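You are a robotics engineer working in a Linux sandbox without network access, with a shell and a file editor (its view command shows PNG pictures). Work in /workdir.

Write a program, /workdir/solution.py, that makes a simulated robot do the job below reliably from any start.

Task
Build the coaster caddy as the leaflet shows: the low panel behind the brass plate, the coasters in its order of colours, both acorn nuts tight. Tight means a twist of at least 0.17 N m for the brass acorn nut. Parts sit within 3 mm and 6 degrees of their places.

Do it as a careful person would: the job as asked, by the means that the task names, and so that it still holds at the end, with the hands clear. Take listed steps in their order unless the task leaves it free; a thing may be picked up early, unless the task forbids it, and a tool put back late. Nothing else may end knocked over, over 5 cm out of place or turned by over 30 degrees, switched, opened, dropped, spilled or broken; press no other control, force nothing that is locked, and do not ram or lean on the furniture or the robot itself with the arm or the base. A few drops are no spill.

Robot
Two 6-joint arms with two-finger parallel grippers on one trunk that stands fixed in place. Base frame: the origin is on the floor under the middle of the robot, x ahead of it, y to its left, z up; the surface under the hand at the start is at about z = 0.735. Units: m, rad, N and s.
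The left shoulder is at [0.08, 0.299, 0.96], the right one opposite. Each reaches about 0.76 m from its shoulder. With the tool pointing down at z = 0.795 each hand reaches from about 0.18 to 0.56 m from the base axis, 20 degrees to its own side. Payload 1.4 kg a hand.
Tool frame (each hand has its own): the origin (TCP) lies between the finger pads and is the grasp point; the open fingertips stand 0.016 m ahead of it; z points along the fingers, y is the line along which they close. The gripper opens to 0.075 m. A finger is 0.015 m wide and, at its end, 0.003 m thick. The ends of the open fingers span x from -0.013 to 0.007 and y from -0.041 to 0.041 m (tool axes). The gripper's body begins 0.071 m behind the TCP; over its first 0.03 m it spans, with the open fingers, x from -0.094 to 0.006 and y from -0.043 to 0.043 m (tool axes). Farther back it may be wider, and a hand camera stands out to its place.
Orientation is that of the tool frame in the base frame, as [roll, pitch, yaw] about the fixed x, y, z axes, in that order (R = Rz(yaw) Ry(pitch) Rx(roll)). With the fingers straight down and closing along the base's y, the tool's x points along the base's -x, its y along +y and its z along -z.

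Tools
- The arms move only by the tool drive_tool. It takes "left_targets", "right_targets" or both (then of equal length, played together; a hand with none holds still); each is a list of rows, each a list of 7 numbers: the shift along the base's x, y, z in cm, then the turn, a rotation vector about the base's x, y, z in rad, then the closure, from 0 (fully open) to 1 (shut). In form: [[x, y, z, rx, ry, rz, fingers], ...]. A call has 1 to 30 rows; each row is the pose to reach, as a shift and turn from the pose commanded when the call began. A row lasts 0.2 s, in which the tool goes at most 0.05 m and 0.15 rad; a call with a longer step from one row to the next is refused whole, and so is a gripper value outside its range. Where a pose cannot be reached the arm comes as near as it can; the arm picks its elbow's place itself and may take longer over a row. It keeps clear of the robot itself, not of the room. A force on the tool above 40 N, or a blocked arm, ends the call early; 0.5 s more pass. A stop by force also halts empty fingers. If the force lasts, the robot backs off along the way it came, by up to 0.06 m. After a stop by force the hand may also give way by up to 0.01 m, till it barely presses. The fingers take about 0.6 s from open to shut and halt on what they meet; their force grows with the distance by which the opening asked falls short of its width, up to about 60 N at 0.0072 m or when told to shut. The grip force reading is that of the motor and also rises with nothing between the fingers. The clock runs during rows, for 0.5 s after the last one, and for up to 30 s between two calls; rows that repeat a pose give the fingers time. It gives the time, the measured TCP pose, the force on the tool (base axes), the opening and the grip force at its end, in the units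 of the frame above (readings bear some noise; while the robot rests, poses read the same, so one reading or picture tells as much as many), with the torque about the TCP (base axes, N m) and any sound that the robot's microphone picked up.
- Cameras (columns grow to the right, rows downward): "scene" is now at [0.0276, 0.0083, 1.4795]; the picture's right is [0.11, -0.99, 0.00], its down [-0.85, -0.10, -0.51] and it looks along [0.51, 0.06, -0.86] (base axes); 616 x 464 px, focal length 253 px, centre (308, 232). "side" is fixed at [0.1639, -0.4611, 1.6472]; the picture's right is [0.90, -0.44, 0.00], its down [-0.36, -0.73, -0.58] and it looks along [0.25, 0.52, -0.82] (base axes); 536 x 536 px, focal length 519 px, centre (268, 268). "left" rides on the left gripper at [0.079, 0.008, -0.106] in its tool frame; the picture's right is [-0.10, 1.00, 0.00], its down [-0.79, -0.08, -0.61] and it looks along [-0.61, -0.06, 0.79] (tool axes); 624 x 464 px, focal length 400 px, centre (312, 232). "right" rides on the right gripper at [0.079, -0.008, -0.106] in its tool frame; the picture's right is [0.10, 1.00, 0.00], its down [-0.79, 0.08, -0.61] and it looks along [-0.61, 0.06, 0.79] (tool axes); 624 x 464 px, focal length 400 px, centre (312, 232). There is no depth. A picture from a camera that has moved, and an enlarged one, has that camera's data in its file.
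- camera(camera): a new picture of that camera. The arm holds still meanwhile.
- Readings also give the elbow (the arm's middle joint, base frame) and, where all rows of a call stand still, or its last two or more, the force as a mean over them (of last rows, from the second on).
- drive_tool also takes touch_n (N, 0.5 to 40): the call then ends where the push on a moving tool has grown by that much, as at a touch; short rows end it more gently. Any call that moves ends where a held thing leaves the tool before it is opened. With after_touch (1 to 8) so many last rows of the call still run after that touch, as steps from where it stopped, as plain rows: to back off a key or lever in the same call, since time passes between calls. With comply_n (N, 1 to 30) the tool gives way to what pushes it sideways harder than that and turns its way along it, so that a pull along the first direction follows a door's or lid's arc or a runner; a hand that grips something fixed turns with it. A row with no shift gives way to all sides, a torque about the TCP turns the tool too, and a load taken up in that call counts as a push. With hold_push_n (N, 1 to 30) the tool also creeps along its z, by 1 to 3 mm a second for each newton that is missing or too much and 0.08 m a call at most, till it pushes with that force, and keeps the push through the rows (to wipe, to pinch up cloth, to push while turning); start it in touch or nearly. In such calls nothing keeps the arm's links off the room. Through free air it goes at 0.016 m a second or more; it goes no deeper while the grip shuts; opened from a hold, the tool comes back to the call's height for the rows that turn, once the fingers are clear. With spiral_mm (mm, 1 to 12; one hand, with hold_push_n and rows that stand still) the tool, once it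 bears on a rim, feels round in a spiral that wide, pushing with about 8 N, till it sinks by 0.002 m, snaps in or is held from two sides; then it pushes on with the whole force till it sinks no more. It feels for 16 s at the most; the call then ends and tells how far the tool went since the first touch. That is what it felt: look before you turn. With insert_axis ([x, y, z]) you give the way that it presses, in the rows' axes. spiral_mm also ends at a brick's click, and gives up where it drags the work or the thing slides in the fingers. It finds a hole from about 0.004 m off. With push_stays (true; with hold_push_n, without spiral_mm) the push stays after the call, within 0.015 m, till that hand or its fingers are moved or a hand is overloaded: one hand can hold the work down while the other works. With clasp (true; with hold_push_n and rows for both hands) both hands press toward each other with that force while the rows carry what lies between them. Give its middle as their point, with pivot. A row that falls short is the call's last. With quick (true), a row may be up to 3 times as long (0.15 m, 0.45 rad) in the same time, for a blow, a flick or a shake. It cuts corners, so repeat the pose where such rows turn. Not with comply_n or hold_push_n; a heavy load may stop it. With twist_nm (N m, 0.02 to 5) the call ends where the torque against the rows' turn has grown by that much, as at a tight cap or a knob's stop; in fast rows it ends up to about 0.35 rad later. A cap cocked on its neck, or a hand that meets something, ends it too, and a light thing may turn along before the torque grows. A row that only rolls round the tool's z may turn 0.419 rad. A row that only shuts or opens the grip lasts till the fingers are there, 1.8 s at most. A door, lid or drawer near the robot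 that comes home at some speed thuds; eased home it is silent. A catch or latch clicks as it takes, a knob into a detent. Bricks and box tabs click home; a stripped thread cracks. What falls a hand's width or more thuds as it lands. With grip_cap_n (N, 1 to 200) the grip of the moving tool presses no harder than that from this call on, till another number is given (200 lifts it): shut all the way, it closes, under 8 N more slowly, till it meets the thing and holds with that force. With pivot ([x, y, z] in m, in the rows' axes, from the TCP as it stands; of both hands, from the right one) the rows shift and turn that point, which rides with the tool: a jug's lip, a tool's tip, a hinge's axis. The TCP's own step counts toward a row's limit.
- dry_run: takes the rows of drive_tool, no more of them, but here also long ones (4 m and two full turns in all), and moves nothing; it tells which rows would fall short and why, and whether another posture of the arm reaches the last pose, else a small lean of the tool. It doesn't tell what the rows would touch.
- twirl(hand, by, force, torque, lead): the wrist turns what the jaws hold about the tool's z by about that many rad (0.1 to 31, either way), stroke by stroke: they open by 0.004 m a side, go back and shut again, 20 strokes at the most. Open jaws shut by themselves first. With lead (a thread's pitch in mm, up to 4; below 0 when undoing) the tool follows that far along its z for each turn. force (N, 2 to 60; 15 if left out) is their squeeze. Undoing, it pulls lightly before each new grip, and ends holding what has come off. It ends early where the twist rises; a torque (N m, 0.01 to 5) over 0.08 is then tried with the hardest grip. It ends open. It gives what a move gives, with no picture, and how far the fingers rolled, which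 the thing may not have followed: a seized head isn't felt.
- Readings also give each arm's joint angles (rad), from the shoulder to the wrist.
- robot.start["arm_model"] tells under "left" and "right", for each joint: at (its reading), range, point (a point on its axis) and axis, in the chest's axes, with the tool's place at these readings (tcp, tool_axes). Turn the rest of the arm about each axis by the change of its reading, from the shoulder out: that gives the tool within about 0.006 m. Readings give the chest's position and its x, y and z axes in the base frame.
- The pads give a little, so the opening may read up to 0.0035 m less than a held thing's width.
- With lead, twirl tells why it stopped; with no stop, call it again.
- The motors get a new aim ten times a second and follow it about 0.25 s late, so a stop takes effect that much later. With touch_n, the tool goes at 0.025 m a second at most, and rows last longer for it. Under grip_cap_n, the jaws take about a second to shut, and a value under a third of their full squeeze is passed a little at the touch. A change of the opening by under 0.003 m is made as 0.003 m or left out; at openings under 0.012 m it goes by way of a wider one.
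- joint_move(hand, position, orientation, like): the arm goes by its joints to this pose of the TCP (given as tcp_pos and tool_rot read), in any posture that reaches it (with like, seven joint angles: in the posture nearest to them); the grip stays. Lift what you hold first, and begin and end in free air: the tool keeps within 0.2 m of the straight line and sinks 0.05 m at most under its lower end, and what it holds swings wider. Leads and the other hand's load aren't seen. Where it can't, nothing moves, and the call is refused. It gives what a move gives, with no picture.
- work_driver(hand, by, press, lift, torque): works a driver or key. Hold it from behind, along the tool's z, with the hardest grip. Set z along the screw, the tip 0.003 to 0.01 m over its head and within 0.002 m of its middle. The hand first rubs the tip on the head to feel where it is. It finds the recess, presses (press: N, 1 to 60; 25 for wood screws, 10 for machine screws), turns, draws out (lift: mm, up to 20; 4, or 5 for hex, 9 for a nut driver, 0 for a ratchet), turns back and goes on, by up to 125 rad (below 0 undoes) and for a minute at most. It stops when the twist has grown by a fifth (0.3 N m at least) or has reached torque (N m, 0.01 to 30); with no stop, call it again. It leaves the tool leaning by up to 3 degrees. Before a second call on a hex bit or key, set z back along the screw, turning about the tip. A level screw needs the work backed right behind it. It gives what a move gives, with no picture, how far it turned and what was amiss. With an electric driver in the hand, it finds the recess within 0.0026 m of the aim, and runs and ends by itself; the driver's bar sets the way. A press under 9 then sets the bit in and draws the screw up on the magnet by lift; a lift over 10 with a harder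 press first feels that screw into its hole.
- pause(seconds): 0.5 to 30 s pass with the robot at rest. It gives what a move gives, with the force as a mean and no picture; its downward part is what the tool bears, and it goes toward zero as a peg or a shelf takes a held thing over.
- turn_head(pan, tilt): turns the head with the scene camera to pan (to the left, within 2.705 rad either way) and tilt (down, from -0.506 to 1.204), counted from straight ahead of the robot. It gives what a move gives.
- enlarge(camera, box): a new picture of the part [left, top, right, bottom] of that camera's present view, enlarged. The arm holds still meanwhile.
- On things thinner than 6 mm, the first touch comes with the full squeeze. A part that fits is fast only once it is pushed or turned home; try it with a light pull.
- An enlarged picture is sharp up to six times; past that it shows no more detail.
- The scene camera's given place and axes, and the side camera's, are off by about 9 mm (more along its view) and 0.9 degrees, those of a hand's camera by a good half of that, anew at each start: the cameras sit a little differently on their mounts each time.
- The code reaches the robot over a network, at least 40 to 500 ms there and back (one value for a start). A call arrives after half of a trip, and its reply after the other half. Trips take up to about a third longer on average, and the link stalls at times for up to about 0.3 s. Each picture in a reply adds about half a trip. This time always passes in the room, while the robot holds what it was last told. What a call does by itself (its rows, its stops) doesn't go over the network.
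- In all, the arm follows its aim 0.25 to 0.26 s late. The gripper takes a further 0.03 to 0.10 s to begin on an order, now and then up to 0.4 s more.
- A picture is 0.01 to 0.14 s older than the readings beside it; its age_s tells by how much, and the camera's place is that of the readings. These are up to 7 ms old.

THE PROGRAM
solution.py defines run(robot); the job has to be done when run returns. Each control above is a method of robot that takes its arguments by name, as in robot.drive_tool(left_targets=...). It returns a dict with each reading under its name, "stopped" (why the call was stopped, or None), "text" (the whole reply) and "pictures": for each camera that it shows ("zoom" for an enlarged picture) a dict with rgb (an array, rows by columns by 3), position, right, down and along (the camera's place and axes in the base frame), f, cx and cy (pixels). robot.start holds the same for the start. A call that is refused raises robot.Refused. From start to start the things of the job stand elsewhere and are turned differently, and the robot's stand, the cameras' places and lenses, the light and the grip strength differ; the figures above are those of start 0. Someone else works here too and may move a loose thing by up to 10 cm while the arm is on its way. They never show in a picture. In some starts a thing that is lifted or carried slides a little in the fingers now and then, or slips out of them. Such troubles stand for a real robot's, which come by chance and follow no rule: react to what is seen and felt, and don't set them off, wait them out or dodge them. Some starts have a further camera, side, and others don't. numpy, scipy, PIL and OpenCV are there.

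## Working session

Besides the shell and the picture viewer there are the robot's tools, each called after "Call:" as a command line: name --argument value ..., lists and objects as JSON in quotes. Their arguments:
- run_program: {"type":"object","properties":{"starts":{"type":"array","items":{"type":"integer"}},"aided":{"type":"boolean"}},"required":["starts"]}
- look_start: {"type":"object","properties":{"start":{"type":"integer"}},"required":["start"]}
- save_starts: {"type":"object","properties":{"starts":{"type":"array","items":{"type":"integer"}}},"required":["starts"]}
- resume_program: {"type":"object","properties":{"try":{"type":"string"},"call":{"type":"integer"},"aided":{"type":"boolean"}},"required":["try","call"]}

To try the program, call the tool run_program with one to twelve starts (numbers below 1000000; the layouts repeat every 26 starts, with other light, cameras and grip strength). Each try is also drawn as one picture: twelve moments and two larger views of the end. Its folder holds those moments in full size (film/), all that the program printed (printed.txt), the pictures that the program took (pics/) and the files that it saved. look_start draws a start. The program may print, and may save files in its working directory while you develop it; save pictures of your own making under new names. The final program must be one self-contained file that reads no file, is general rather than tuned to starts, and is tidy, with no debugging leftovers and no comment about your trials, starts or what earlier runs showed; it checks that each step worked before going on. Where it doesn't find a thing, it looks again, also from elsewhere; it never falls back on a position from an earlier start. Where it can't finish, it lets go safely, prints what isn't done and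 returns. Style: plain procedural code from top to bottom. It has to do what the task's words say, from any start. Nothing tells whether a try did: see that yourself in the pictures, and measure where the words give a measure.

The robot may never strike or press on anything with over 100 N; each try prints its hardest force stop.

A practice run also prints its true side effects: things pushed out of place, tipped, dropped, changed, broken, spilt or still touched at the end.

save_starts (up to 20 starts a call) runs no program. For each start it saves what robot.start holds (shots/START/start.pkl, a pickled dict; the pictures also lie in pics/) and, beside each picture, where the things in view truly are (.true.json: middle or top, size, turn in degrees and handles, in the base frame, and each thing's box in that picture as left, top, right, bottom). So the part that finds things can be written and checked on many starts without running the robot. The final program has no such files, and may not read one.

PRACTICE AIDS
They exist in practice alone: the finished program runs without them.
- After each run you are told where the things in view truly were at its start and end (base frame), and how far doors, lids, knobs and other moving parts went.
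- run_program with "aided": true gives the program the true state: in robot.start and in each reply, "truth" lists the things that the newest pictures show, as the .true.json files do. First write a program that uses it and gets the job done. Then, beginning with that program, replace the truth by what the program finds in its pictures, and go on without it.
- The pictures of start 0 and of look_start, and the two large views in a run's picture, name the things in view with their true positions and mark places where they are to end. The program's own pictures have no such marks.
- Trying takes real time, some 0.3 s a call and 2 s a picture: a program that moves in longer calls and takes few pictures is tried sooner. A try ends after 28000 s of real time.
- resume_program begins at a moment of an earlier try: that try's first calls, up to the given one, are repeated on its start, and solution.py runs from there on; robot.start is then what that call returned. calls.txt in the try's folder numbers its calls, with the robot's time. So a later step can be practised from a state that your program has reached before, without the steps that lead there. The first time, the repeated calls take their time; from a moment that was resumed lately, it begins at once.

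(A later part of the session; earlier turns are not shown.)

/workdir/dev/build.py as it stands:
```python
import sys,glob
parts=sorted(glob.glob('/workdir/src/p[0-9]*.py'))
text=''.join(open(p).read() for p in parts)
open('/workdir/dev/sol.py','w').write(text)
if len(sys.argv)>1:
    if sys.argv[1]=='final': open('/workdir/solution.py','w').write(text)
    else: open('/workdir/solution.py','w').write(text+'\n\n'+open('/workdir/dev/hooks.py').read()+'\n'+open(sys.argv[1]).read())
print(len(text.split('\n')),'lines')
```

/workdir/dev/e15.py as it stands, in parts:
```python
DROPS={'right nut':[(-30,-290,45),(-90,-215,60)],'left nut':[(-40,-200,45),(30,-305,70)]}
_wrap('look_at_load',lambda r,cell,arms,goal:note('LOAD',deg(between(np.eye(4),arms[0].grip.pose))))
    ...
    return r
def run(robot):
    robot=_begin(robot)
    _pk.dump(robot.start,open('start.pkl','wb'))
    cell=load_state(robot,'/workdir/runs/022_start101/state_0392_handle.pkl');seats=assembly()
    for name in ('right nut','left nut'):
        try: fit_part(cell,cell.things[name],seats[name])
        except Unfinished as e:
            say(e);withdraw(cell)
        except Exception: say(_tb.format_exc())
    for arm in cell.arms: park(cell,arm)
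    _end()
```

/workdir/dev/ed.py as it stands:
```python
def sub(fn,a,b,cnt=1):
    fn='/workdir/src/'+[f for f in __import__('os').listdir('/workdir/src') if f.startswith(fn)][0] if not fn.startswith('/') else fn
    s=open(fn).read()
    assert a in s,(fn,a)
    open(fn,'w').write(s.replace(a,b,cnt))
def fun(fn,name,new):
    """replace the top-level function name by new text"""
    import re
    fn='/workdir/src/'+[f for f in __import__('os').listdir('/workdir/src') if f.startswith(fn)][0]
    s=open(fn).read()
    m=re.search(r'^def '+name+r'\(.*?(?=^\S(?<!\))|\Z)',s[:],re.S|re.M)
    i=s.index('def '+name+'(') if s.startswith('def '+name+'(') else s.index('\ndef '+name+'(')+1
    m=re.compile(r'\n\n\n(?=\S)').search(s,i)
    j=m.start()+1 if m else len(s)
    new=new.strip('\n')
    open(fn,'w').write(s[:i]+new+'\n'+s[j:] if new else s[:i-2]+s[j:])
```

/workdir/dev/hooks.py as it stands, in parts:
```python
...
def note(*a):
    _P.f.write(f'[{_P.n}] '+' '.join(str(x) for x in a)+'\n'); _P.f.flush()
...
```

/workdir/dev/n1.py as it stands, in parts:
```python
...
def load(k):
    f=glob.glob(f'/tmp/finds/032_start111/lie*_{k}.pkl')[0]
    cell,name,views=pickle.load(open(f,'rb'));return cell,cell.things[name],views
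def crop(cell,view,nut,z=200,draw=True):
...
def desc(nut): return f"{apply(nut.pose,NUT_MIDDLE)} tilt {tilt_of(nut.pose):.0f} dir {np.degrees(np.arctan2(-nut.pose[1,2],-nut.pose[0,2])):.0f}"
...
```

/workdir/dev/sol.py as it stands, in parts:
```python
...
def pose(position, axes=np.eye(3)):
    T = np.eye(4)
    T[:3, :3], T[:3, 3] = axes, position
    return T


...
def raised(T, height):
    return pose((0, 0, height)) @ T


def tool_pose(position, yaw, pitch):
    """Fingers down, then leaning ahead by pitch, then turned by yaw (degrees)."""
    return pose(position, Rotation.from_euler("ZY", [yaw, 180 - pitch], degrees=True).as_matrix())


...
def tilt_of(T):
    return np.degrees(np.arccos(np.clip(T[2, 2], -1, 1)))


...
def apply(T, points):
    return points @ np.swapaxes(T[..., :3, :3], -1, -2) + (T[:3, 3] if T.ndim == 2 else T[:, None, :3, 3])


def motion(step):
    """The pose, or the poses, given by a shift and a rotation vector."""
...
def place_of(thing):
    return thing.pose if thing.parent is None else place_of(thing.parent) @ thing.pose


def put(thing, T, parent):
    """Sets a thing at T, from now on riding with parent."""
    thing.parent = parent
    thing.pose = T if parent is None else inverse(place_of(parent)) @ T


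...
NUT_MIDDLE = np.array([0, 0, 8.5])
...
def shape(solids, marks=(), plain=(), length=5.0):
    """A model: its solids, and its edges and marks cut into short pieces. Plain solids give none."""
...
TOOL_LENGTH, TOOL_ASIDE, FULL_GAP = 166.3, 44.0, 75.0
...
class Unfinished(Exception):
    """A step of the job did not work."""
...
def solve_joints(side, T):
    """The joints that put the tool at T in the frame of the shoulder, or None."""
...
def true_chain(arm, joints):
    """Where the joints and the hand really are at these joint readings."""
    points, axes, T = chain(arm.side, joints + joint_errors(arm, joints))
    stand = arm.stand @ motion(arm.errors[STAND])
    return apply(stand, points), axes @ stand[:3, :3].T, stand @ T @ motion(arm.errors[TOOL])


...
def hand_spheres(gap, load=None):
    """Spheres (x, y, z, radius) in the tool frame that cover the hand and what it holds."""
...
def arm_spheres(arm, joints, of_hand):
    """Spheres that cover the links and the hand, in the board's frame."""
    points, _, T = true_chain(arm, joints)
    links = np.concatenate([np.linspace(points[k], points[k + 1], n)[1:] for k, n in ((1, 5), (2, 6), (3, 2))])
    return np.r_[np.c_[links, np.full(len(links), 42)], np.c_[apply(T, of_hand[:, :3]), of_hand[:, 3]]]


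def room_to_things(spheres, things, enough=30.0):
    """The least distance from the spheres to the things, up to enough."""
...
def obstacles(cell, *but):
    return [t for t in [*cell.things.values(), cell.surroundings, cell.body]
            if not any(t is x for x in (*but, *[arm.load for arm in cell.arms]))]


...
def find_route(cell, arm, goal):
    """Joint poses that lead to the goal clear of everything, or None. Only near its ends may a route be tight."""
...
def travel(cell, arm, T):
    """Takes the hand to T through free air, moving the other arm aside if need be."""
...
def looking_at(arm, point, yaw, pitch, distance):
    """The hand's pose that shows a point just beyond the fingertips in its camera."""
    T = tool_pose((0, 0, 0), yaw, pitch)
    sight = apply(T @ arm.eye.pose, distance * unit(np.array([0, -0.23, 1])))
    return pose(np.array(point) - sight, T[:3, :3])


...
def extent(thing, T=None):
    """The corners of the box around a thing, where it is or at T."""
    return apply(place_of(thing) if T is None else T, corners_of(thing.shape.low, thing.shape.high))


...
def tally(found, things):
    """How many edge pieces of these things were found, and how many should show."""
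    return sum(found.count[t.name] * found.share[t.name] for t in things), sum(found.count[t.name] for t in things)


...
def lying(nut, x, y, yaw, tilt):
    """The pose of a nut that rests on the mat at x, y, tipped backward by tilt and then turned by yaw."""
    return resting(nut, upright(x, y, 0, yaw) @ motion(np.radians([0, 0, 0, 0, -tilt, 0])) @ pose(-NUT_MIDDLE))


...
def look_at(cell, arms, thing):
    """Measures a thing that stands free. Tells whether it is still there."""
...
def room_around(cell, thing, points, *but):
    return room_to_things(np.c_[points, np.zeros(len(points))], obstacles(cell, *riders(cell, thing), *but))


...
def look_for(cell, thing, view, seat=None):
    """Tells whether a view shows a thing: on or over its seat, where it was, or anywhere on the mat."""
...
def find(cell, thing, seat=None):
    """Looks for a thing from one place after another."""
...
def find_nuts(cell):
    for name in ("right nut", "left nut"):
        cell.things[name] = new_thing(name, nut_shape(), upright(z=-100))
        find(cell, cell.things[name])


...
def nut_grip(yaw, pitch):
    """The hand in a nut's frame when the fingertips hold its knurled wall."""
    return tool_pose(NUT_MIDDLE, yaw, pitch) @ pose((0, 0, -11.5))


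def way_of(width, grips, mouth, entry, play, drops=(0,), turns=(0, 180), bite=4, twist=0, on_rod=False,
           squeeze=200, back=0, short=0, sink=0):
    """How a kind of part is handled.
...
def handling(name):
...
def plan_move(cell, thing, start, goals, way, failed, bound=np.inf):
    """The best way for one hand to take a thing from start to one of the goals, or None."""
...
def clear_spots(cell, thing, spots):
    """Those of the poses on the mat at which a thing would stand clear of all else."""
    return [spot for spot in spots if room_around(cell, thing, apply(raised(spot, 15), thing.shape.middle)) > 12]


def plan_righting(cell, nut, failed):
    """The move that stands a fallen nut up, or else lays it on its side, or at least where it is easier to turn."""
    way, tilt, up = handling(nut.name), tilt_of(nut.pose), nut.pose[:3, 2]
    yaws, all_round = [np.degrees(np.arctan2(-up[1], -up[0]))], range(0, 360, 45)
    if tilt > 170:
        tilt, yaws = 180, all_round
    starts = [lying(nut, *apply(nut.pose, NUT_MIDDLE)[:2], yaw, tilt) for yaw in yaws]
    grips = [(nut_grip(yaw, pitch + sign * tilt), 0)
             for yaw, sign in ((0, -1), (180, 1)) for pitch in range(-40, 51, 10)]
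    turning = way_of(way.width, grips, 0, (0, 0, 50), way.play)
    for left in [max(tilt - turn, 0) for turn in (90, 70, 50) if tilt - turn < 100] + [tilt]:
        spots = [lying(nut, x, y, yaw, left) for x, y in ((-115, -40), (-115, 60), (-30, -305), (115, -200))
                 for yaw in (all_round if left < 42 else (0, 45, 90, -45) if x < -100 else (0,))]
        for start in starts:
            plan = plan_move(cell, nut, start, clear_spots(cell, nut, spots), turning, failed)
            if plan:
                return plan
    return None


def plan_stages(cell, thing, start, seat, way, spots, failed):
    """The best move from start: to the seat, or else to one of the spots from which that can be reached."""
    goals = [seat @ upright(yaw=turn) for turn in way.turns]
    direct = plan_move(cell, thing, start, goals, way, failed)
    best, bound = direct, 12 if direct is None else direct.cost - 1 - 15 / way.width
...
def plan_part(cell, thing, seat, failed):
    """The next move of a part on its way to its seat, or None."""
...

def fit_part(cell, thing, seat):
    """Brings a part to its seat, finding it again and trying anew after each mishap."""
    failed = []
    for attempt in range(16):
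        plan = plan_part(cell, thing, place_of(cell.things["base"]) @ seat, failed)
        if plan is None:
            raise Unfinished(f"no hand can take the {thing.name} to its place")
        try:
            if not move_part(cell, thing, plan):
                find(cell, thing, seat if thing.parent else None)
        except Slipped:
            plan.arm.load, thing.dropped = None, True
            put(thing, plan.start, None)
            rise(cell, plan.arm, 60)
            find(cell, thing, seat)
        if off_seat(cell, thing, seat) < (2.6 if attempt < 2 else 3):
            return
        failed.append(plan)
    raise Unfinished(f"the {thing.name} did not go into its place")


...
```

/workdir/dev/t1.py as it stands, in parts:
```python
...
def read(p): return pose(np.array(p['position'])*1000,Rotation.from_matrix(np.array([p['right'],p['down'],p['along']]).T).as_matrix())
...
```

View /tmp/v.png

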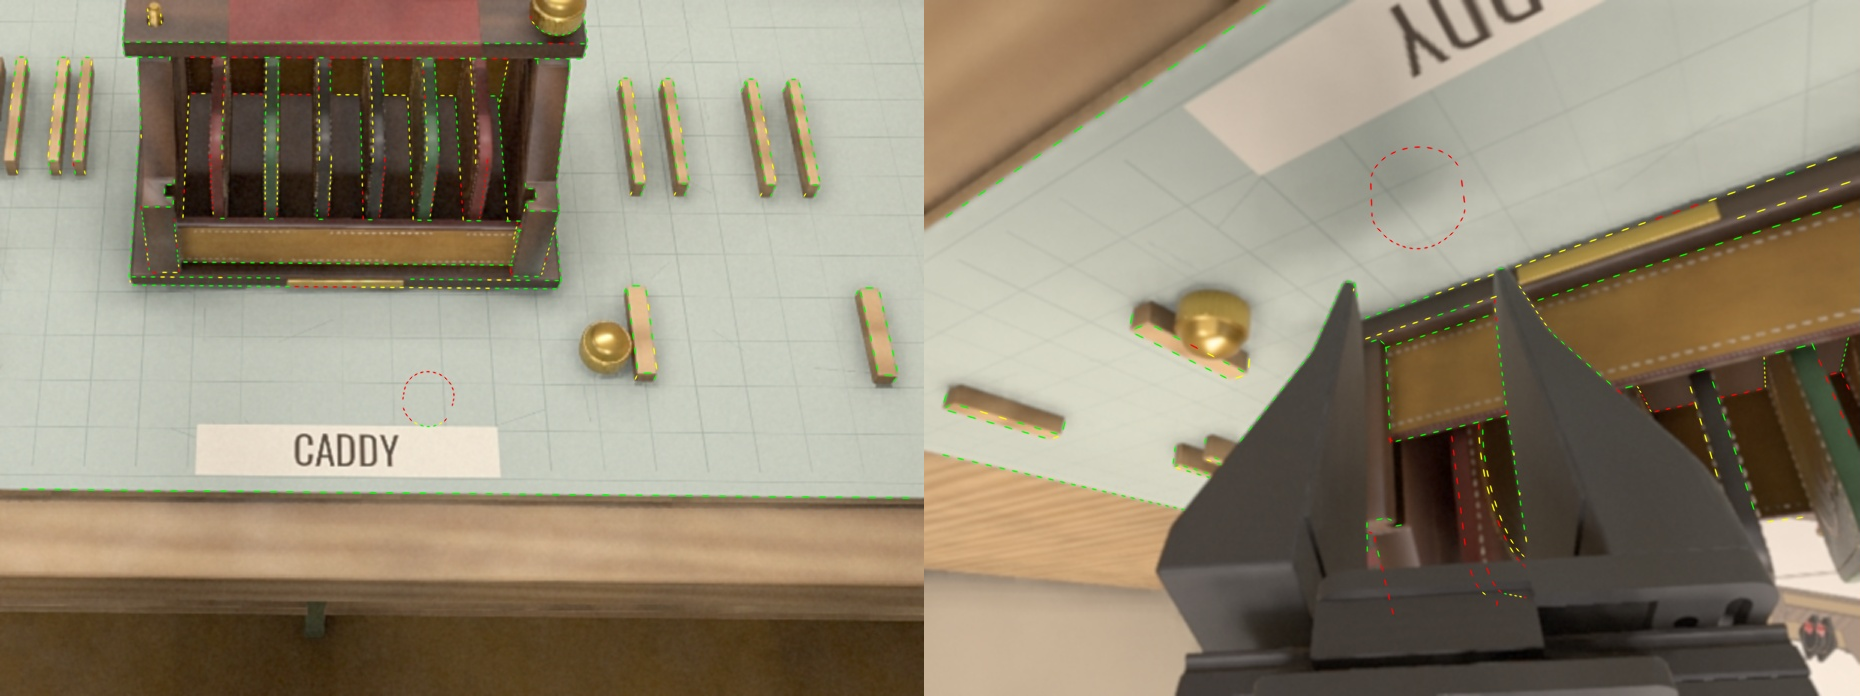

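```bash
cd /workdir/dev; export OMP_NUM_THREADS=1; python3 replay2.py 037_start101 | tail -2; ls /tmp/finds/037_start101 | grep pkl | tail -8; cat > n7.py <<'E'
import pickle,numpy as np,sys,glob
import sol; from sol import *
np.set_printoptions(precision=1,suppress=True,linewidth=200)
cell,name,views,_,extra=pickle.load(open(glob.glob('/tmp/finds/037_start101/at0539*')[0],'rb'))
arm=cell.arms[1];nut=cell.things[name]
goal = solve_joints(arm.side, tool_pose((170, 130 * arm.side, 50), 0, 10))
route=find_route(cell,arm,goal)
print([np.degrees(r) for r in route])
of=hand_spheres(arm.opening)
for a,b in zip(route,route[1:]):
  for j in np.linspace(a,b,12):
    s=arm_spheres(arm,j,of);T=true_chain(arm,j)[2]
    print(T[:3,3],T[:3,2],'nut',round(room_to_things(s,[nut],200),1),'all',round(room_to_things(s,obstacles(cell),200),1),'low',(s[:,2]-s[:,3]).min().round())
E
python3 n7.py | head -30; cat n1.py | head -40
```

```text
no hand can take the left nut to its place
at0545_19.pkl
before0409_2.pkl
before0424_5.pkl
before0501_13.pkl
before0548_20.pkl
log.pkl
start.pkl
state_0486_right_nut.pkl
[array([ 56.1,  45.1,  98.7,  44.3, 129.9, -72.1]), array([-35.2, -11.9, 107.4,  76.3,  84.3, -34.8])]
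[-118.5  -36.4   63.8] [ 0.4 -0.5 -0.8] nut 30.9 all 30.9 low 48.0
[-99.7 -81.9  85.1] [ 0.3 -0.5 -0.8] nut 59.2 all 16.0 low 68.0
[ -89.2 -128.9  106.1] [ 0.2 -0.4 -0.9] nut 89.9 all 25.2 low 88.0
[ -87.2 -175.6  126.6] [ 0.2 -0.4 -0.9] nut 124.0 all 44.3 low 108.0
[ -93.2 -220.4  146.6] [ 0.1 -0.4 -0.9] nut 165.5 all 45.9 low 128.0
[-106.5 -261.8  165.9] [ 0.1 -0.3 -1. ] nut 200 all 83.2 low 147.0
[-126.  -298.4  184.5] [ 0.  -0.2 -1. ] nut 200 all 84.9 low 166.0
[-150.4 -329.1  202.3] [ 0.  -0.2 -1. ] nut 200 all 86.1 low 184.0
[-178.3 -353.2  219.2] [ 0.  -0.1 -1. ] nut 200 all 86.7 low 201.0
[-208.1 -370.4  235.2] [ 0.1 -0.  -1. ] nut 200 all 86.7 low 218.0
[-238.1 -380.6  250.3] [ 0.1  0.  -1. ] nut 200 all 86.2 low 233.0
[-267.  -384.2  264.3] [ 0.2  0.  -1. ] nut 200 all 85.2 low 236.0
import sys,pickle,glob,time
from sol import *
np.set_printoptions(precision=2,suppress=True,linewidth=200)
def load(k):
    f=glob.glob(f'/tmp/finds/032_start111/lie*_{k}.pkl')[0]
    cell,name,views=pickle.load(open(f,'rb'));return cell,cell.things[name],views
def crop(cell,view,nut,z=200,draw=True):
    things=everything(cell);c=project(view,apply(nut.pose,NUT_MIDDLE)[None])[0]
    d=np.linalg.norm(place_of(view.eye)[:3,3]-nut.pose[:3,3]);r=24*view.f/d;s=z/(2*r)
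    M=np.array([[s,0,z/2-s*c[0]],[0,s,z/2-s*c[1]]])
    im=cv2.warpAffine(np.uint8(view.image),M,(z,z),flags=cv2.INTER_CUBIC)
    e=expected_edges(view,things,[nut])
    if len(e.point) and draw:
        off,w=find_edges(view,e,np.full(len(e.point),2.))
        f=lambda p:tuple(int(x*16) for x in M@np.r_[p,1])
        for i in range(len(e.point)):
            cv2.line(im,f(e.pixel[i]-e.along[i]*.5),f(e.pixel[i]+e.along[i]*.5),(255,0,0) if w[i]==0 else (0,0,255),1,cv2.LINE_AA,4)
    return im
def desc(nut): return f"{apply(nut.pose,NUT_MIDDLE)} tilt {tilt_of(nut.pose):.0f} dir {np.degrees(np.arctan2(-nut.pose[1,2],-nut.pose[0,2])):.0f}"
if __name__=='__main__':
    tiles=[]
    for k in map(int,sys.argv[1:]) if len(sys.argv)>1 else range(1,26):
        cell,nut,views=load(k);t=time.time();b=desc(nut)
        found=fit_lie(cell,views,nut)
        print(k,b,'->',desc(nut),found.count[nut.name],round(found.share[nut.name],2),f'{time.time()-t:.1f}s')
        ims=[crop(cell,v,nut) for v in views]+[np.zeros((200,200,3),np.uint8)]
        im=np.hstack(ims[:2]);cv2.putText(im,f'{k} {tilt_of(nut.pose):.0f}',(3,16),0,.55,(255,255,255),2);tiles.append(im)
    while len(tiles)%4: tiles.append(tiles[0]*0)
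    cv2.imwrite('/tmp/v1.png',np.vstack([np.hstack(tiles[i:i+4]) for i in range(0,len(tiles),4)])[...,::-1])
```

```bash
cd /workdir/dev; export OMP_NUM_THREADS=1; cat > n9.py <<'E'
from n1 import *
import sol as S
cell,name,views,_,extra=pickle.load(open(glob.glob('/tmp/finds/037_start101/before0548*')[0],'rb'))
nut=cell.things[name]
ym=S.yellow_match;tiles=[]
ft=S.fit;last=[None]
def fit(*a,**k):
    last[0]=ft(*a,**k);return last[0]
S.fit=fit
def yellow_match(view,things,points):
    r=ym(view,things,points);g,c=tally(last[0],[nut]);print(desc(nut),f'{g:.0f}/{c} edge {g/(c+10):.2f} yellow {r:.2f}');tiles.append(crop(cell,view,nut));return r
S.yellow_match=yellow_match
print(look_for(cell,nut,views[0]),desc(nut))
cv2.imwrite('/tmp/v.png',np.hstack(tiles[:8])[...,::-1])
E
python3 n9.py
```

```text
[ -99.41 -131.84    8.5 ] tilt 0 dir 66 14/23 edge 0.42 yellow 0.88
[ -99.41 -131.84    8.5 ] tilt 0 dir 74 14/23 edge 0.42 yellow 0.88
[-103.42 -128.76   12.69] tilt 82 dir -47 24/32 edge 0.57 yellow 0.87
[-103.92 -129.52   13.16] tilt 81 dir -4 24/31 edge 0.59 yellow 0.86
[-103.92 -129.14   12.87] tilt 83 dir -27 24/33 edge 0.56 yellow 0.86
[-103.53 -129.44   12.99] tilt 81 dir 17 20/33 edge 0.47 yellow 0.83
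[-101.11 -129.19   12.17] tilt 147 dir 157 27/61 edge 0.38 yellow 0.82
[-102.89 -130.22   10.64] tilt 176 dir -41 30/56 edge 0.45 yellow 0.87
True [-103.92 -129.52   13.16] tilt 81 dir -4
```

View /tmp/v.png

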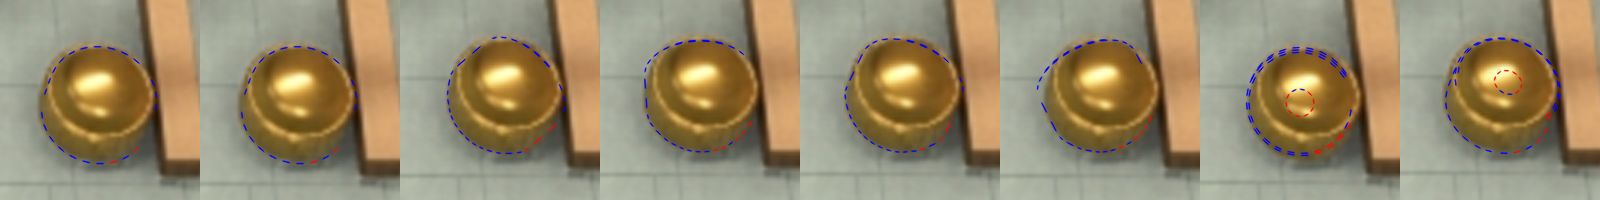

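```bash
cd /workdir/dev; export OMP_NUM_THREADS=1; cat n3.py | head -30; cat > n10.py <<'E'
import pickle,numpy as np,sys,glob,time
import sol; from sol import *
np.set_printoptions(precision=0,suppress=True,linewidth=200)
cell=pickle.load(open('/workdir/runs/022_start101/state_0392_handle.pkl','rb'))
nut=cell.things['right nut'];rng=np.random.default_rng(int(sys.argv[1]));n=ok=0;t0=time.time()
while n<40:
    x,y=rng.normal((10,-300),(45,45));d=rng.uniform(0,360);tilt=rng.choice([90,155])
    if abs(x)>155 or y<-358: continue
    put(nut,lying(nut,x,y,d,tilt),None);nut.dropped=True
    if room_around(cell,nut,apply(raised(nut.pose,.5),nut.shape.middle))<0: continue
    n+=1;p=plan_righting(cell,nut,[]);ok+=bool(p)
    if not p or p.cost>5: print(round(x),round(y),round(d),tilt,p and round(p.cost,1))
print(ok,n,time.time()-t0)
E
python3 n10.py 1 > /tmp/a1.txt & python3 n10.py 2 > /tmp/a2.txt; wait; cat /tmp/a1.txt /tmp/a2.txt
```

```text
from n1 import *
def shifted(origin):
    cell,nut,views=load(9)
    d=pose((500-origin[0],-43-origin[1],0));cell.body.pose=d@cell.body.pose
    for a in cell.arms: a.stand=d@a.stand;follow(a,solve_joints(a.side, tool_pose((170, 130 * a.side, 50), 0, 10)))
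    return cell,nut
if __name__=='__main__':
  for origin in eval(sys.argv[1]):
    cell,nut=shifted(origin);way=handling(nut.name);print(origin);t=time.time()
    places=((-115, -40), (-115, 60), (-30, -305), (115, -200))
    for tilt in (90,180):
        grips = [(nut_grip(yaw, pitch + sign * tilt), 0) for yaw, sign in ((0, -1), (180, 1)) for pitch in range(-40, 51, 10)]
        turning = way_of(way.width, grips, 0, (0, 0, 50), way.play)
        for x,y in places:
            row=[]
            for d in range(0,360,45):
                start=lying(nut,x,y,d,tilt);best='--'
                for turn in (90,70,50):
                    spots = [lying(nut, x_, y_, yaw, max(tilt - turn, 0)) for x_, y_ in places for yaw in range(0, 360, 45)]
                    p=plan_move(cell,nut,start,clear_spots(cell,nut,spots),turning,[])
                    if p: best=f'{turn}{p.arm.name[0]}{p.cost:.1f}';break
                row.append(best)
            print(' ',tilt,(x,y),row)
    print(f'{time.time()-t:.0f}s')
12 -288 259 90 None
50 -269 59 90 None
4 -270 123 155 None
18 -275 218 155 None
36 40 19.415852546691895
19 -324 293 90 None
18 -285 279 155 None
59 -267 232 155 None
117 -288 147 90 None
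3 -267 297 90 None
44 -271 141 155 None
53 -270 234 90 None
98 -291 88 155 None
32 40 19.552934408187866
```

```bash
cd /workdir/dev; export OMP_NUM_THREADS=1; cp -r ../src ../old/src037; python3 - <<'E'
from ed import *
fun('p6','plan_righting','''def plan_righting(cell, nut, failed):
    """The move that stands a fallen nut up, or else lays it on its side, or at least where it is easier to turn.

    It is turned by its wall. Where the fingers have no room for that, it is carried by its foot and its dome.
    """
    way, tilt, up = handling(nut.name), tilt_of(nut.pose), nut.pose[:3, 2]
    yaws, all_round, pitches = [np.degrees(np.arctan2(-up[1], -up[0]))], range(0, 360, 45), range(-40, 51, 10)
    if tilt > 170:
        tilt, yaws = 180, all_round
    starts = [lying(nut, *apply(nut.pose, NUT_MIDDLE)[:2], yaw, tilt) for yaw in yaws]
    level = pose(NUT_MIDDLE) @ motion(np.radians([0, 0, 0, 0, tilt, 0])) @ pose(-NUT_MIDDLE)
    by_wall, by_dome = [way_of(width, [(level @ nut_grip(yaw + turn, pitch), 0)
                                       for turn in (0, 180) for pitch in pitches], 0, (0, 0, 50), way.play)
                        for width, yaw in ((way.width, 0), (nut.shape.high[2] if tilt < 120 else way.width, 90))]
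    turns = [(max(tilt - turn, 0), by_wall) for turn in (90, 70, 50) if tilt - turn < 100]
    for left, holding in turns + [(tilt, by_wall), (tilt, by_dome)]:
        spots = [lying(nut, x, y, yaw, left) for x, y in ((-115, -40), (-115, 60), (-30, -305), (115, -200))
                 for yaw in (all_round if left < 42 else (0, 45, 90, -45) if x < -100 else (0,))]
        for start in starts:
            plan = plan_move(cell, nut, start, clear_spots(cell, nut, spots), holding, failed)
            if plan:
                return plan
    return None
''')
sub('p7','''def fit_part(cell, thing, seat):''','''def next_move(cell, thing, seat, failed):
    """Plans a part's next move. While there is none, looks at the part again, closely and from another side."""
    for arm, yaw in itertools.product(sorted(cell.arms, key=lambda a: -a.side * place_of(thing)[1, 3]), (-70, 0, 40)):
        plan = plan_part(cell, thing, place_of(cell.things["base"]) @ seat, failed)
        if plan:
            return plan
        arm.opening = FULL_GAP
        if travel(cell, arm, looking_at(arm, extent(thing).mean(0), yaw * arm.side, 35, 250)):
            if not look_at(cell, [arm], thing):
                find(cell, thing, seat)
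    raise Unfinished(f"no hand can take the {thing.name} to its place")


def fit_part(cell, thing, seat):''')
sub('p7','''        plan = plan_part(cell, thing, place_of(cell.things["base"]) @ seat, failed)
        if plan is None:
            raise Unfinished(f"no hand can take the {thing.name} to its place")
        try:''','''        plan = next_move(cell, thing, seat, failed)
        try:''')
E
python3 build.py; python3 - <<'E'
from sol import *
for tilt in (90,155):
  level = pose(NUT_MIDDLE) @ motion(np.radians([0, 0, 0, 0, tilt, 0])) @ pose(-NUT_MIDDLE)
  for p in (-40,0,30):
    print(np.abs(level@nut_grip(0,p)-nut_grip(0,p-tilt)).max().round(6),np.abs(level@nut_grip(180,p)-nut_grip(180,p+tilt)).max().round(6))
E
python3 n10.py 1 > /tmp/a1.txt & python3 n10.py 2 > /tmp/a2.txt; wait; cat /tmp/a1.txt /tmp/a2.txt
```

```text
2035 lines
0.0 0.0
0.0 0.0
0.0 0.0
0.0 0.0
0.0 0.0
0.0 0.0
50 -269 59 90 None
4 -270 123 155 None
38 40 21.680004835128784
18 -285 279 155 None
59 -267 232 155 None
3 -267 297 90 None
44 -271 141 155 None
53 -270 234 90 None
35 40 21.211320877075195
```

```bash
cd /workdir/dev; export OMP_NUM_THREADS=1; python3 - <<'E'
from ed import *
fun('p6','plan_righting','''def fallen_handling(nut, tilt, skew):
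    """A nut that is tipped by tilt is taken by its wall, or else with the hand turned from that by skew."""
    level = pose(NUT_MIDDLE) @ motion(np.radians([0, 0, 0, 0, tilt, 0])) @ pose(-NUT_MIDDLE)
    grips = [(level @ nut_grip(skew + yaw, pitch), 0) for yaw in (0, 180) for pitch in range(-40, 51, 10)]
    width = np.ptp(nut.shape.solids[0].corners @ grips[0][0][:3, 1])
    return way_of(min(width, 25.5), grips, 0, (0, 0, 50), None)


def plan_righting(cell, nut, failed):
    """The move that stands a fallen nut up, or else lays it on its side, or at least where it is easier to turn."""
    tilt, up = tilt_of(nut.pose), nut.pose[:3, 2]
    yaws, all_round = [np.degrees(np.arctan2(-up[1], -up[0]))], range(0, 360, 45)
    if tilt > 170:
        tilt, yaws = 180, all_round
    starts = [lying(nut, *apply(nut.pose, NUT_MIDDLE)[:2], yaw, tilt) for yaw in yaws]
    moves = [(max(tilt - turn, 0), 0) for turn in (90, 70, 50) if tilt - turn < 100]
    for left, skew in moves + [(tilt, skew) for skew in (0, 90, 45, 135)]:
        spots = [lying(nut, x, y, yaw, left) for x, y in ((-115, -40), (-115, 60), (-30, -305), (115, -200))
                 for yaw in (all_round if left < 42 else (0, 45, 90, -45) if x < -100 else (0,))]
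        for start in starts:
            plan = plan_move(cell, nut, start, clear_spots(cell, nut, spots), fallen_handling(nut, tilt, skew), failed)
            if plan:
                return plan
    return None
''')
E
python3 build.py; python3 lint.py; python3 n10.py 1 > /tmp/a1.txt & python3 n10.py 2 > /tmp/a2.txt; wait; cat /tmp/a1.txt /tmp/a2.txt
```

```text
2036 lines
unused top ['run']
fields never read set()
long lines []
40 40 21.319841623306274
40 40 22.704235315322876
```

```bash
cd /workdir/dev; python3 - <<'E'
s=open('e15.py').read()
s=s.replace("DROPS={'right nut':[(-30,-290,45),(-90,-215,60)],'left nut':[(-40,-200,45),(30,-305,70)]}","DROPS={'right nut':[(-90,-215,60)],'left nut':[(-40,-200,45)]}")
s=s.replace("def run(robot):","""FORCE={'right nut':[90,None,'no',45,90],'left nut':['no',45]}
_pr=plan_righting
def plan_righting(cell,nut,failed):
    skew=FORCE[nut.name].pop(0) if FORCE[nut.name] else None
    if skew=='no': return None
    if skew is None: return _pr(cell,nut,failed)
    tilt,up=tilt_of(nut.pose),nut.pose[:3,2]
    start=lying(nut,*apply(nut.pose,NUT_MIDDLE)[:2],np.degrees(np.arctan2(-up[1],-up[0])),tilt)
    spots=[lying(nut,x,y,yaw,tilt) for x,y in ((-115,-40),(-115,60)) for yaw in (0,45,90,-45)]
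    note('FORCED',skew)
    return plan_move(cell,nut,start,clear_spots(cell,nut,spots),fallen_handling(nut,tilt,skew),[]) or _pr(cell,nut,failed)
def run(robot):""")
open('e16.py','w').write(s)
E
python3 build.py e16.py
```

```text
2036 lines
```

Call:
resume_program --try "022_start101" --call 392

```text
start 101: the program ran to its end; ended at 1501 s after 296 calls; force stops 0; side effects: none; picture: runs/038_start101/film.png
truly, at the start (base frame, m): walnut caddy end middle [0.53, -0.213, 0.806], turned 90.0 degrees; walnut caddy end middle [0.53, -0.283, 0.806], turned 90.0 degrees; tall leather panel middle [0.455, 0.202, 0.776], turned -90.0 degrees; low leather panel middle [0.4, 0.202, 0.762], turned -90.0 degrees; small burgundy coaster middle [0.54, 0.181, 0.789], turned -90.0 degrees; small green coaster middle [0.54, 0.292, 0.789], turned -90.0 degrees; small black coaster middle [0.54, 0.107, 0.789], turned -90.0 degrees; small black coaster middle [0.54, 0.218, 0.789], turned -90.0 degrees; small green coaster middle [0.54, 0.144, 0.789], turned -90.0 degrees; small burgundy coaster middle [0.54, 0.255, 0.789], turned -90.0 degrees; caddy handle middle [0.41, -0.253, 0.76], turned -90.0 degrees; brass acorn nut middle [0.485, -0.353, 0.754], turned -90.0 degrees; brass acorn nut middle [0.542, -0.343, 0.754], turned -127.0 degrees; caddy base middle [0.5, -0.043, 0.822], turned -90.0 degrees; caddy project board middle [0.5, -0.043, 0.752], turned -90.0 degrees; brass letter y type middle [0.57, 0.438, 0.754], turned 87.0 degrees
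truly, at the end (base frame, m): walnut caddy end middle [0.5, 0.051, 0.816], turned -90.0 degrees; walnut caddy end middle [0.5, -0.137, 0.816], turned 90.0 degrees; tall leather panel middle [0.55, -0.044, 0.786], turned -90.0 degrees; low leather panel middle [0.45, -0.043, 0.772], turned -90.0 degrees; small burgundy coaster middle [0.5, -0.108, 0.799], turned -90.0 degrees; small green coaster middle [0.499, -0.004, 0.799], turned -90.0 degrees; small black coaster middle [0.499, -0.056, 0.799], turned -90.0 degrees; small black coaster middle [0.5, -0.03, 0.799], turned -90.0 degrees; small green coaster middle [0.5, -0.082, 0.799], turned -90.0 degrees; small burgundy coaster middle [0.499, 0.022, 0.799], turned -90.0 degrees; caddy handle middle [0.5, -0.043, 0.885], turned -90.0 degrees; brass acorn nut middle [0.5, -0.136, 0.907], turned -153.0 degrees; brass acorn nut middle [0.369, 0.007, 0.754], turned 140.0 degrees; brass letter y type middle [0.57, 0.438, 0.754], turned 87.0 degrees; brass letter h type middle [0.57, 0.378, 0.754], turned 0.0 degrees; brass star type middle [0.57, 0.497, 0.754], turned -86.0 degrees
the left nut did not go into its place
```

```bash
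cd /workdir/runs/038_start101; grep -v '^  #' trace.txt | grep -v -- '->' | grep -v 'LOAD\|ENTER\|MOUTH\| look ' | cut -c1-120 | head -130
```

```text
[392] PLAN right nut r at [-5. -2. 19.] yaw 20 pitch 25 goal [ -0. -93. 153.] 0 cost 0.69 drop 0
[401] TAKE right nut True
[403] DROP AT [ -88.89 -200.6    49.43] 74.19420054352696
[406] DROPPED right nut
[409] LIE [  41.83 -299.81    8.5 ] tilt 0 dir 173 13 1.0
[409] LIE [ -83.61 -229.81    8.5 ] tilt 0 dir -160 26 0.65
[409] LIE [ 177.27 -189.07   11.62] tilt 126 dir -3 18 1.0
[409] LOOK_FOR right nut True [ -83.61 -229.81    0.     -0.      0.      0.01] None
[409] PLAN right nut r at [-4.  3. 19.] yaw -40 pitch 25 goal [ -1. -93. 153.] 60 cost 0.72 drop 0
[412] LIE [ -88.71 -228.81   11.3 ] tilt 156 dir 98 66 0.64
[412] TAKE right nut False
[414] LIE [ -87.86 -228.76   11.83] tilt 157 dir 106 57 0.53
[414] LIE [  41.88 -299.83    8.5 ] tilt 0 dir -78 13 1.0
[414] LIE [ -83.69 -229.83    8.5 ] tilt 0 dir 132 26 0.54
[414] LOOK_FOR right nut True [ -88.78 -225.58   19.66  156.04   19.77    4.91] None
[414] FORCED 90
[414] PLAN right nut r at [ 4.  6. -1.] yaw 90 pitch -148 goal [-115.  -37.   19.] -90 cost 0.23 drop 0
[417] LIE [ -88.3  -228.52   10.78] tilt 155 dir 93 93 0.49
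[422] TAKE right nut True
[431] SET_DOWN True
[433] LIE [-116.09  -39.6    10.82] tilt 157 dir 92 100 0.65
[433] PLAN right nut r at [10.  0.  3.] yaw -0 pitch -117 goal [-115.  -32.   12.] 90 cost 1.49 drop 0
[436] LIE [-116.59  -39.29   11.11] tilt 157 dir 87 81 0.57
[440] TAKE right nut True
[449] SET_DOWN True
[451] LIE [-112.69  -42.04   13.46] tilt 87 dir 89 42 0.48
[451] PLAN right nut NONE
[454] LIE [-112.68  -41.62   12.06] tilt 92 dir 87 45 0.64
[454] FORCED 45
[454] PLAN right nut l at [7. 6. 2.] yaw 178 pitch 132 goal [-115.  -32.   13.] -90 cost 0.19 drop 0
[459] LIE [-111.5   -42.64   11.5 ] tilt 92 dir 92 51 0.57
[463] TAKE right nut True
[467] SNAP left grip [ 5.04 -0.19 -7.73  0.03  0.06 -0.  ]
[472] SET_DOWN True
[474] LIE [-109.43  -47.52   11.59] tilt 91 dir 88 42 0.71
[474] FORCED 90
[474] PLAN right nut r at [7. 9. 8.] yaw 90 pitch -91 goal [-115.  -32.   12.] -90 cost 0.13 drop 0
[479] LIE [-111.69  -46.73   12.73] tilt 91 dir 86 38 0.74
[483] TAKE right nut True
[492] SET_DOWN True
[494] LIE [-110.29  -38.06   11.5 ] tilt 89 dir 86 32 0.62
[494] PLAN right nut r at [ 7.  0. 17.] yaw -0 pitch -39 goal [-115.  -40.    0.] 135 cost 1.01 drop 0
[497] LIE [-111.39  -38.48   12.79] tilt 86 dir 89 50 0.68
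[501] TAKE right nut True
[510] SET_DOWN True
[512] LIE [-115.39  -39.62    8.49] tilt 0 dir 17 20 0.55
[512] PLAN right nut r at [ 4.  3. 19.] yaw -140 pitch 25 goal [ -0. -93. 153.] 160 cost 0.65 drop 0
[516] LIE [-114.49  -40.27    8.47] tilt 0 dir -111 42 0.98
[520] TAKE right nut True
[544] INSERT right nut True [-0.53  0.4  -0.62 -0.   -0.   -0.  ]
[544] FITTED right nut 0.66
[544] PLAN left nut r at [-5.  4. 18.] yaw -40 pitch 35 goal [ -0.  94. 153.] 80 cost 1.04 drop 0
[552] TAKE left nut True
[553] DROP AT [ -39.66 -184.42   35.44] 74.14096384399144
[556] DROPPED left nut
[559] LIE [ -36.42 -215.46   11.9 ] tilt 157 dir 15 52 0.67
[559] LOOK_FOR left nut True [ -33.26 -214.62   19.75   41.56 -151.82   -0.22] None
[559] PLAN left nut NONE
[562] LIE [ -35.91 -215.56   11.09] tilt 158 dir 8 96 0.59
[562] FORCED 45
[562] PLAN left nut r at [ 9. -6.  4.] yaw -43 pitch -113 goal [-112.   60.   19.] 180 cost 0.23 drop 0
[565] LIE [ -35.77 -215.76   11.65] tilt 153 dir 14 62 0.45
[569] TAKE left nut True
[578] SET_DOWN True
[580] LIE [-113.96   61.62   11.02] tilt 156 dir -3 41 0.76
[580] PLAN left nut r at [11.  0.  5.] yaw -0 pitch -106 goal [-115.  -32.   12.] 90 cost 0.54 drop 0
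[583] LIE [-113.03   61.     11.2 ] tilt 155 dir -4 37 0.59
[587] TAKE left nut True
[596] SET_DOWN True
[598] LIE [-115.59  -41.72   12.13] tilt 91 dir 91 47 0.47
[598] PLAN left nut r at [ 8.  0. 17.] yaw -0 pitch -41 goal [-115.  -40.    0.] 135 cost 1.04 drop 0
[601] LIE [-115.22  -42.79   13.07] tilt 90 dir 91 36 0.67
[605] TAKE left nut True
[614] SET_DOWN True
[616] LIE [-115.54  -39.25    8.77] tilt 1 dir 135 18 0.61
[616] PLAN left nut l at [ 5.  2. 19.] yaw -160 pitch 25 goal [ -0.  94. 153.] 140 cost 0.67 drop 0
[622] LIE [-123.54  -41.25    8.77] tilt 1 dir 135 55 0.0
[622] TAKE left nut False
[625] LIE [-136.22   49.74   13.07] tilt 80 dir 23 36 0.78
[625] LOOK_FOR left nut True [-128.54   53.08   11.63  -67.13  -71.33  106.74] None
[625] PLAN left nut r at [ 6.  0. 18.] yaw -0 pitch -30 goal [-115.  -40.    0.] 135 cost 0.40 drop 0
[628] LIE [-131.71   49.72    8.51] tilt 0 dir 8 43 0.72
[628] TAKE left nut False
[630] LIE [-136.16   49.75   13.05] tilt 80 dir -3 36 0.78
[630] LIE [-132.17   49.86    8.5 ] tilt 0 dir -18 26 0.77
[630] LIE [-45.07 196.06   8.5 ] tilt 0 dir 114 22 0.36
[630] LOOK_FOR left nut True [-127.79   49.35   11.64  -20.97  -78.21   20.34] None
[630] PLAN left nut l at [ 6.  0. 18.] yaw -0 pitch -30 goal [-115.   60.    0.] -135 cost 0.49 drop 0
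[633] LIE [-131.56   50.13    8.52] tilt 0 dir -17 43 0.65
[633] TAKE left nut False
[635] LIE [-136.23   49.74   12.99] tilt 80 dir -4 35 0.8
[635] LIE [-136.21   49.74   12.97] tilt 80 dir -4 35 0.8
[635] LOOK_FOR left nut True [-127.88   49.09   11.52   -3.32  -79.97   -3.47] None
[635] PLAN left nut l at [ 7.  0. 17.] yaw -0 pitch -40 goal [-115.   60.    0.] -135 cost 0.50 drop 0
[638] LIE [-131.37   50.13    8.5 ] tilt 0 dir 167 41 0.9
[638] TAKE left nut False
[640] LIE [-136.2    49.7    13.03] tilt 80 dir -3 35 0.8
[640] LIE [-136.13   49.73   12.95] tilt 80 dir -4 35 0.74
[640] LIE [-48.26 195.52  12.02] tilt 92 dir -174 42 0.45
[640] LOOK_FOR left nut True [-127.84   49.32   11.53    0.18  -79.92   -4.64] None
[640] PLAN left nut r at [ 7.  0. 17.] yaw -0 pitch -40 goal [-115.  -40.    0.] 135 cost 1.45 drop 0
[643] LIE [-131.48   50.07    8.52] tilt 0 dir 5 40 0.9
[643] TAKE left nut False
[645] LIE [-136.17   49.66   13.05] tilt 80 dir -3 36 0.83
[645] LOOK_FOR left nut True [-127.8    49.29   11.58   -1.78  -80.01   -2.07] None
[645] PLAN left nut r at [ 6.  0. 18.] yaw -0 pitch -30 goal [-115.  -40.    0.] 135 cost 1.46 drop 0
[648] LIE [-131.68   50.03    8.52] tilt 0 dir -8 42 0.71
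[648] TAKE left nut False
[650] LIE [-136.     49.5    13.08] tilt 80 dir 25 36 0.78
[650] LIE [-135.98   49.5    13.05] tilt 80 dir 25 36 0.78
[650] LOOK_FOR left nut True [-128.41   53.02   11.6    35.28  -71.78   -2.14] None
[650] PLAN left nut l at [ 7.  0. 17.] yaw 180 pitch 40 goal [-115.   60.    0.] -135 cost 0.63 drop 0
[654] LIE [-132.5    49.95    8.5 ] tilt 0 dir -15 17 0.53
[654] TAKE left nut False
[657] LIE [-136.06   49.45   13.16] tilt 80 dir 24 36 0.81
[657] LOOK_FOR left nut True [-128.45   52.9    11.62   17.03  -78.3    20.14] None
[657] PLAN left nut l at [ 7.  0. 17.] yaw 180 pitch 40 goal [-115.  -40.    0.] 180 cost 1.50 drop 0
[661] LIE [-132.57   50.28    8.5 ] tilt 0 dir -43 17 0.47
[661] TAKE left nut False
[664] LIE [-136.16   50.49   13.19] tilt 80 dir -23 36 0.83
[664] LOOK_FOR left nut True [-128.45   47.25   11.69  -46.45  -65.58   20.84] None
[664] PLAN left nut r at [ 7.  0. 17.] yaw 180 pitch 40 goal [-115.  -40.    0.] 135 cost 0.56 drop 0
[668] LIE [-132.31   50.53    8.5 ] tilt 0 dir 33 18 0.56
[668] TAKE left nut False
[671] LIE [-136.16   50.51   13.13] tilt 80 dir -26 37 0.78
[671] LIE [-136.19   49.7    12.92] tilt 81 dir -4 36 0.72
[671] LIE [-53.36 195.51  10.58] tilt 102 dir 1 30 0.57
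[671] LOOK_FOR left nut True [-128.62   46.88   11.62  -19.36  -77.86  -19.52] None
[671] PLAN left nut l at [ 6.  0. 18.] yaw -0 pitch -30 goal [-115.   60.    0.] -135 cost 1.45 drop 0
[674] LIE [-131.49   50.26    8.51] tilt 0 dir -63 43 0.6
```

```bash
cd /workdir/dev; export OMP_NUM_THREADS=1; tail -12 replay3.py; (python3 replay3.py 037_start101 >/dev/null &  python3 replay3.py 038_start101 > /dev/null; wait); ls /tmp/finds/037_start101 | grep -c lie; ls /tmp/finds/038_start101 | grep -c lie; ls /tmp/finds/032_start111 | grep -c lie; ls /tmp/finds
```

```text
                while not files[0].endswith(key+'.png'): files.pop(0)
                r['pictures']={key:pic(files.pop(0))}
            return r
        return call
spec=importlib.util.spec_from_file_location('old',D+'/solution.py');m=importlib.util.module_from_spec(spec);spec.loader.exec_module(m)
K=[0];fl=m.fit_lie;CELL=[None]
def fit_lie(cell,views,nut):
    K[0]+=1;rb=cell.robot;cell.robot=None
    pickle.dump((cell,nut.name,views),open(f'{out}/lie{m._P.n:04d}_{K[0]}.pkl','wb'));cell.robot=rb
    return fl(cell,views,nut)
m.fit_lie=fit_lie
m.run(R())
23
63
25
022_start103
026_start105
032_start111
032_start115
033_start101
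037_start101
038_start101
```

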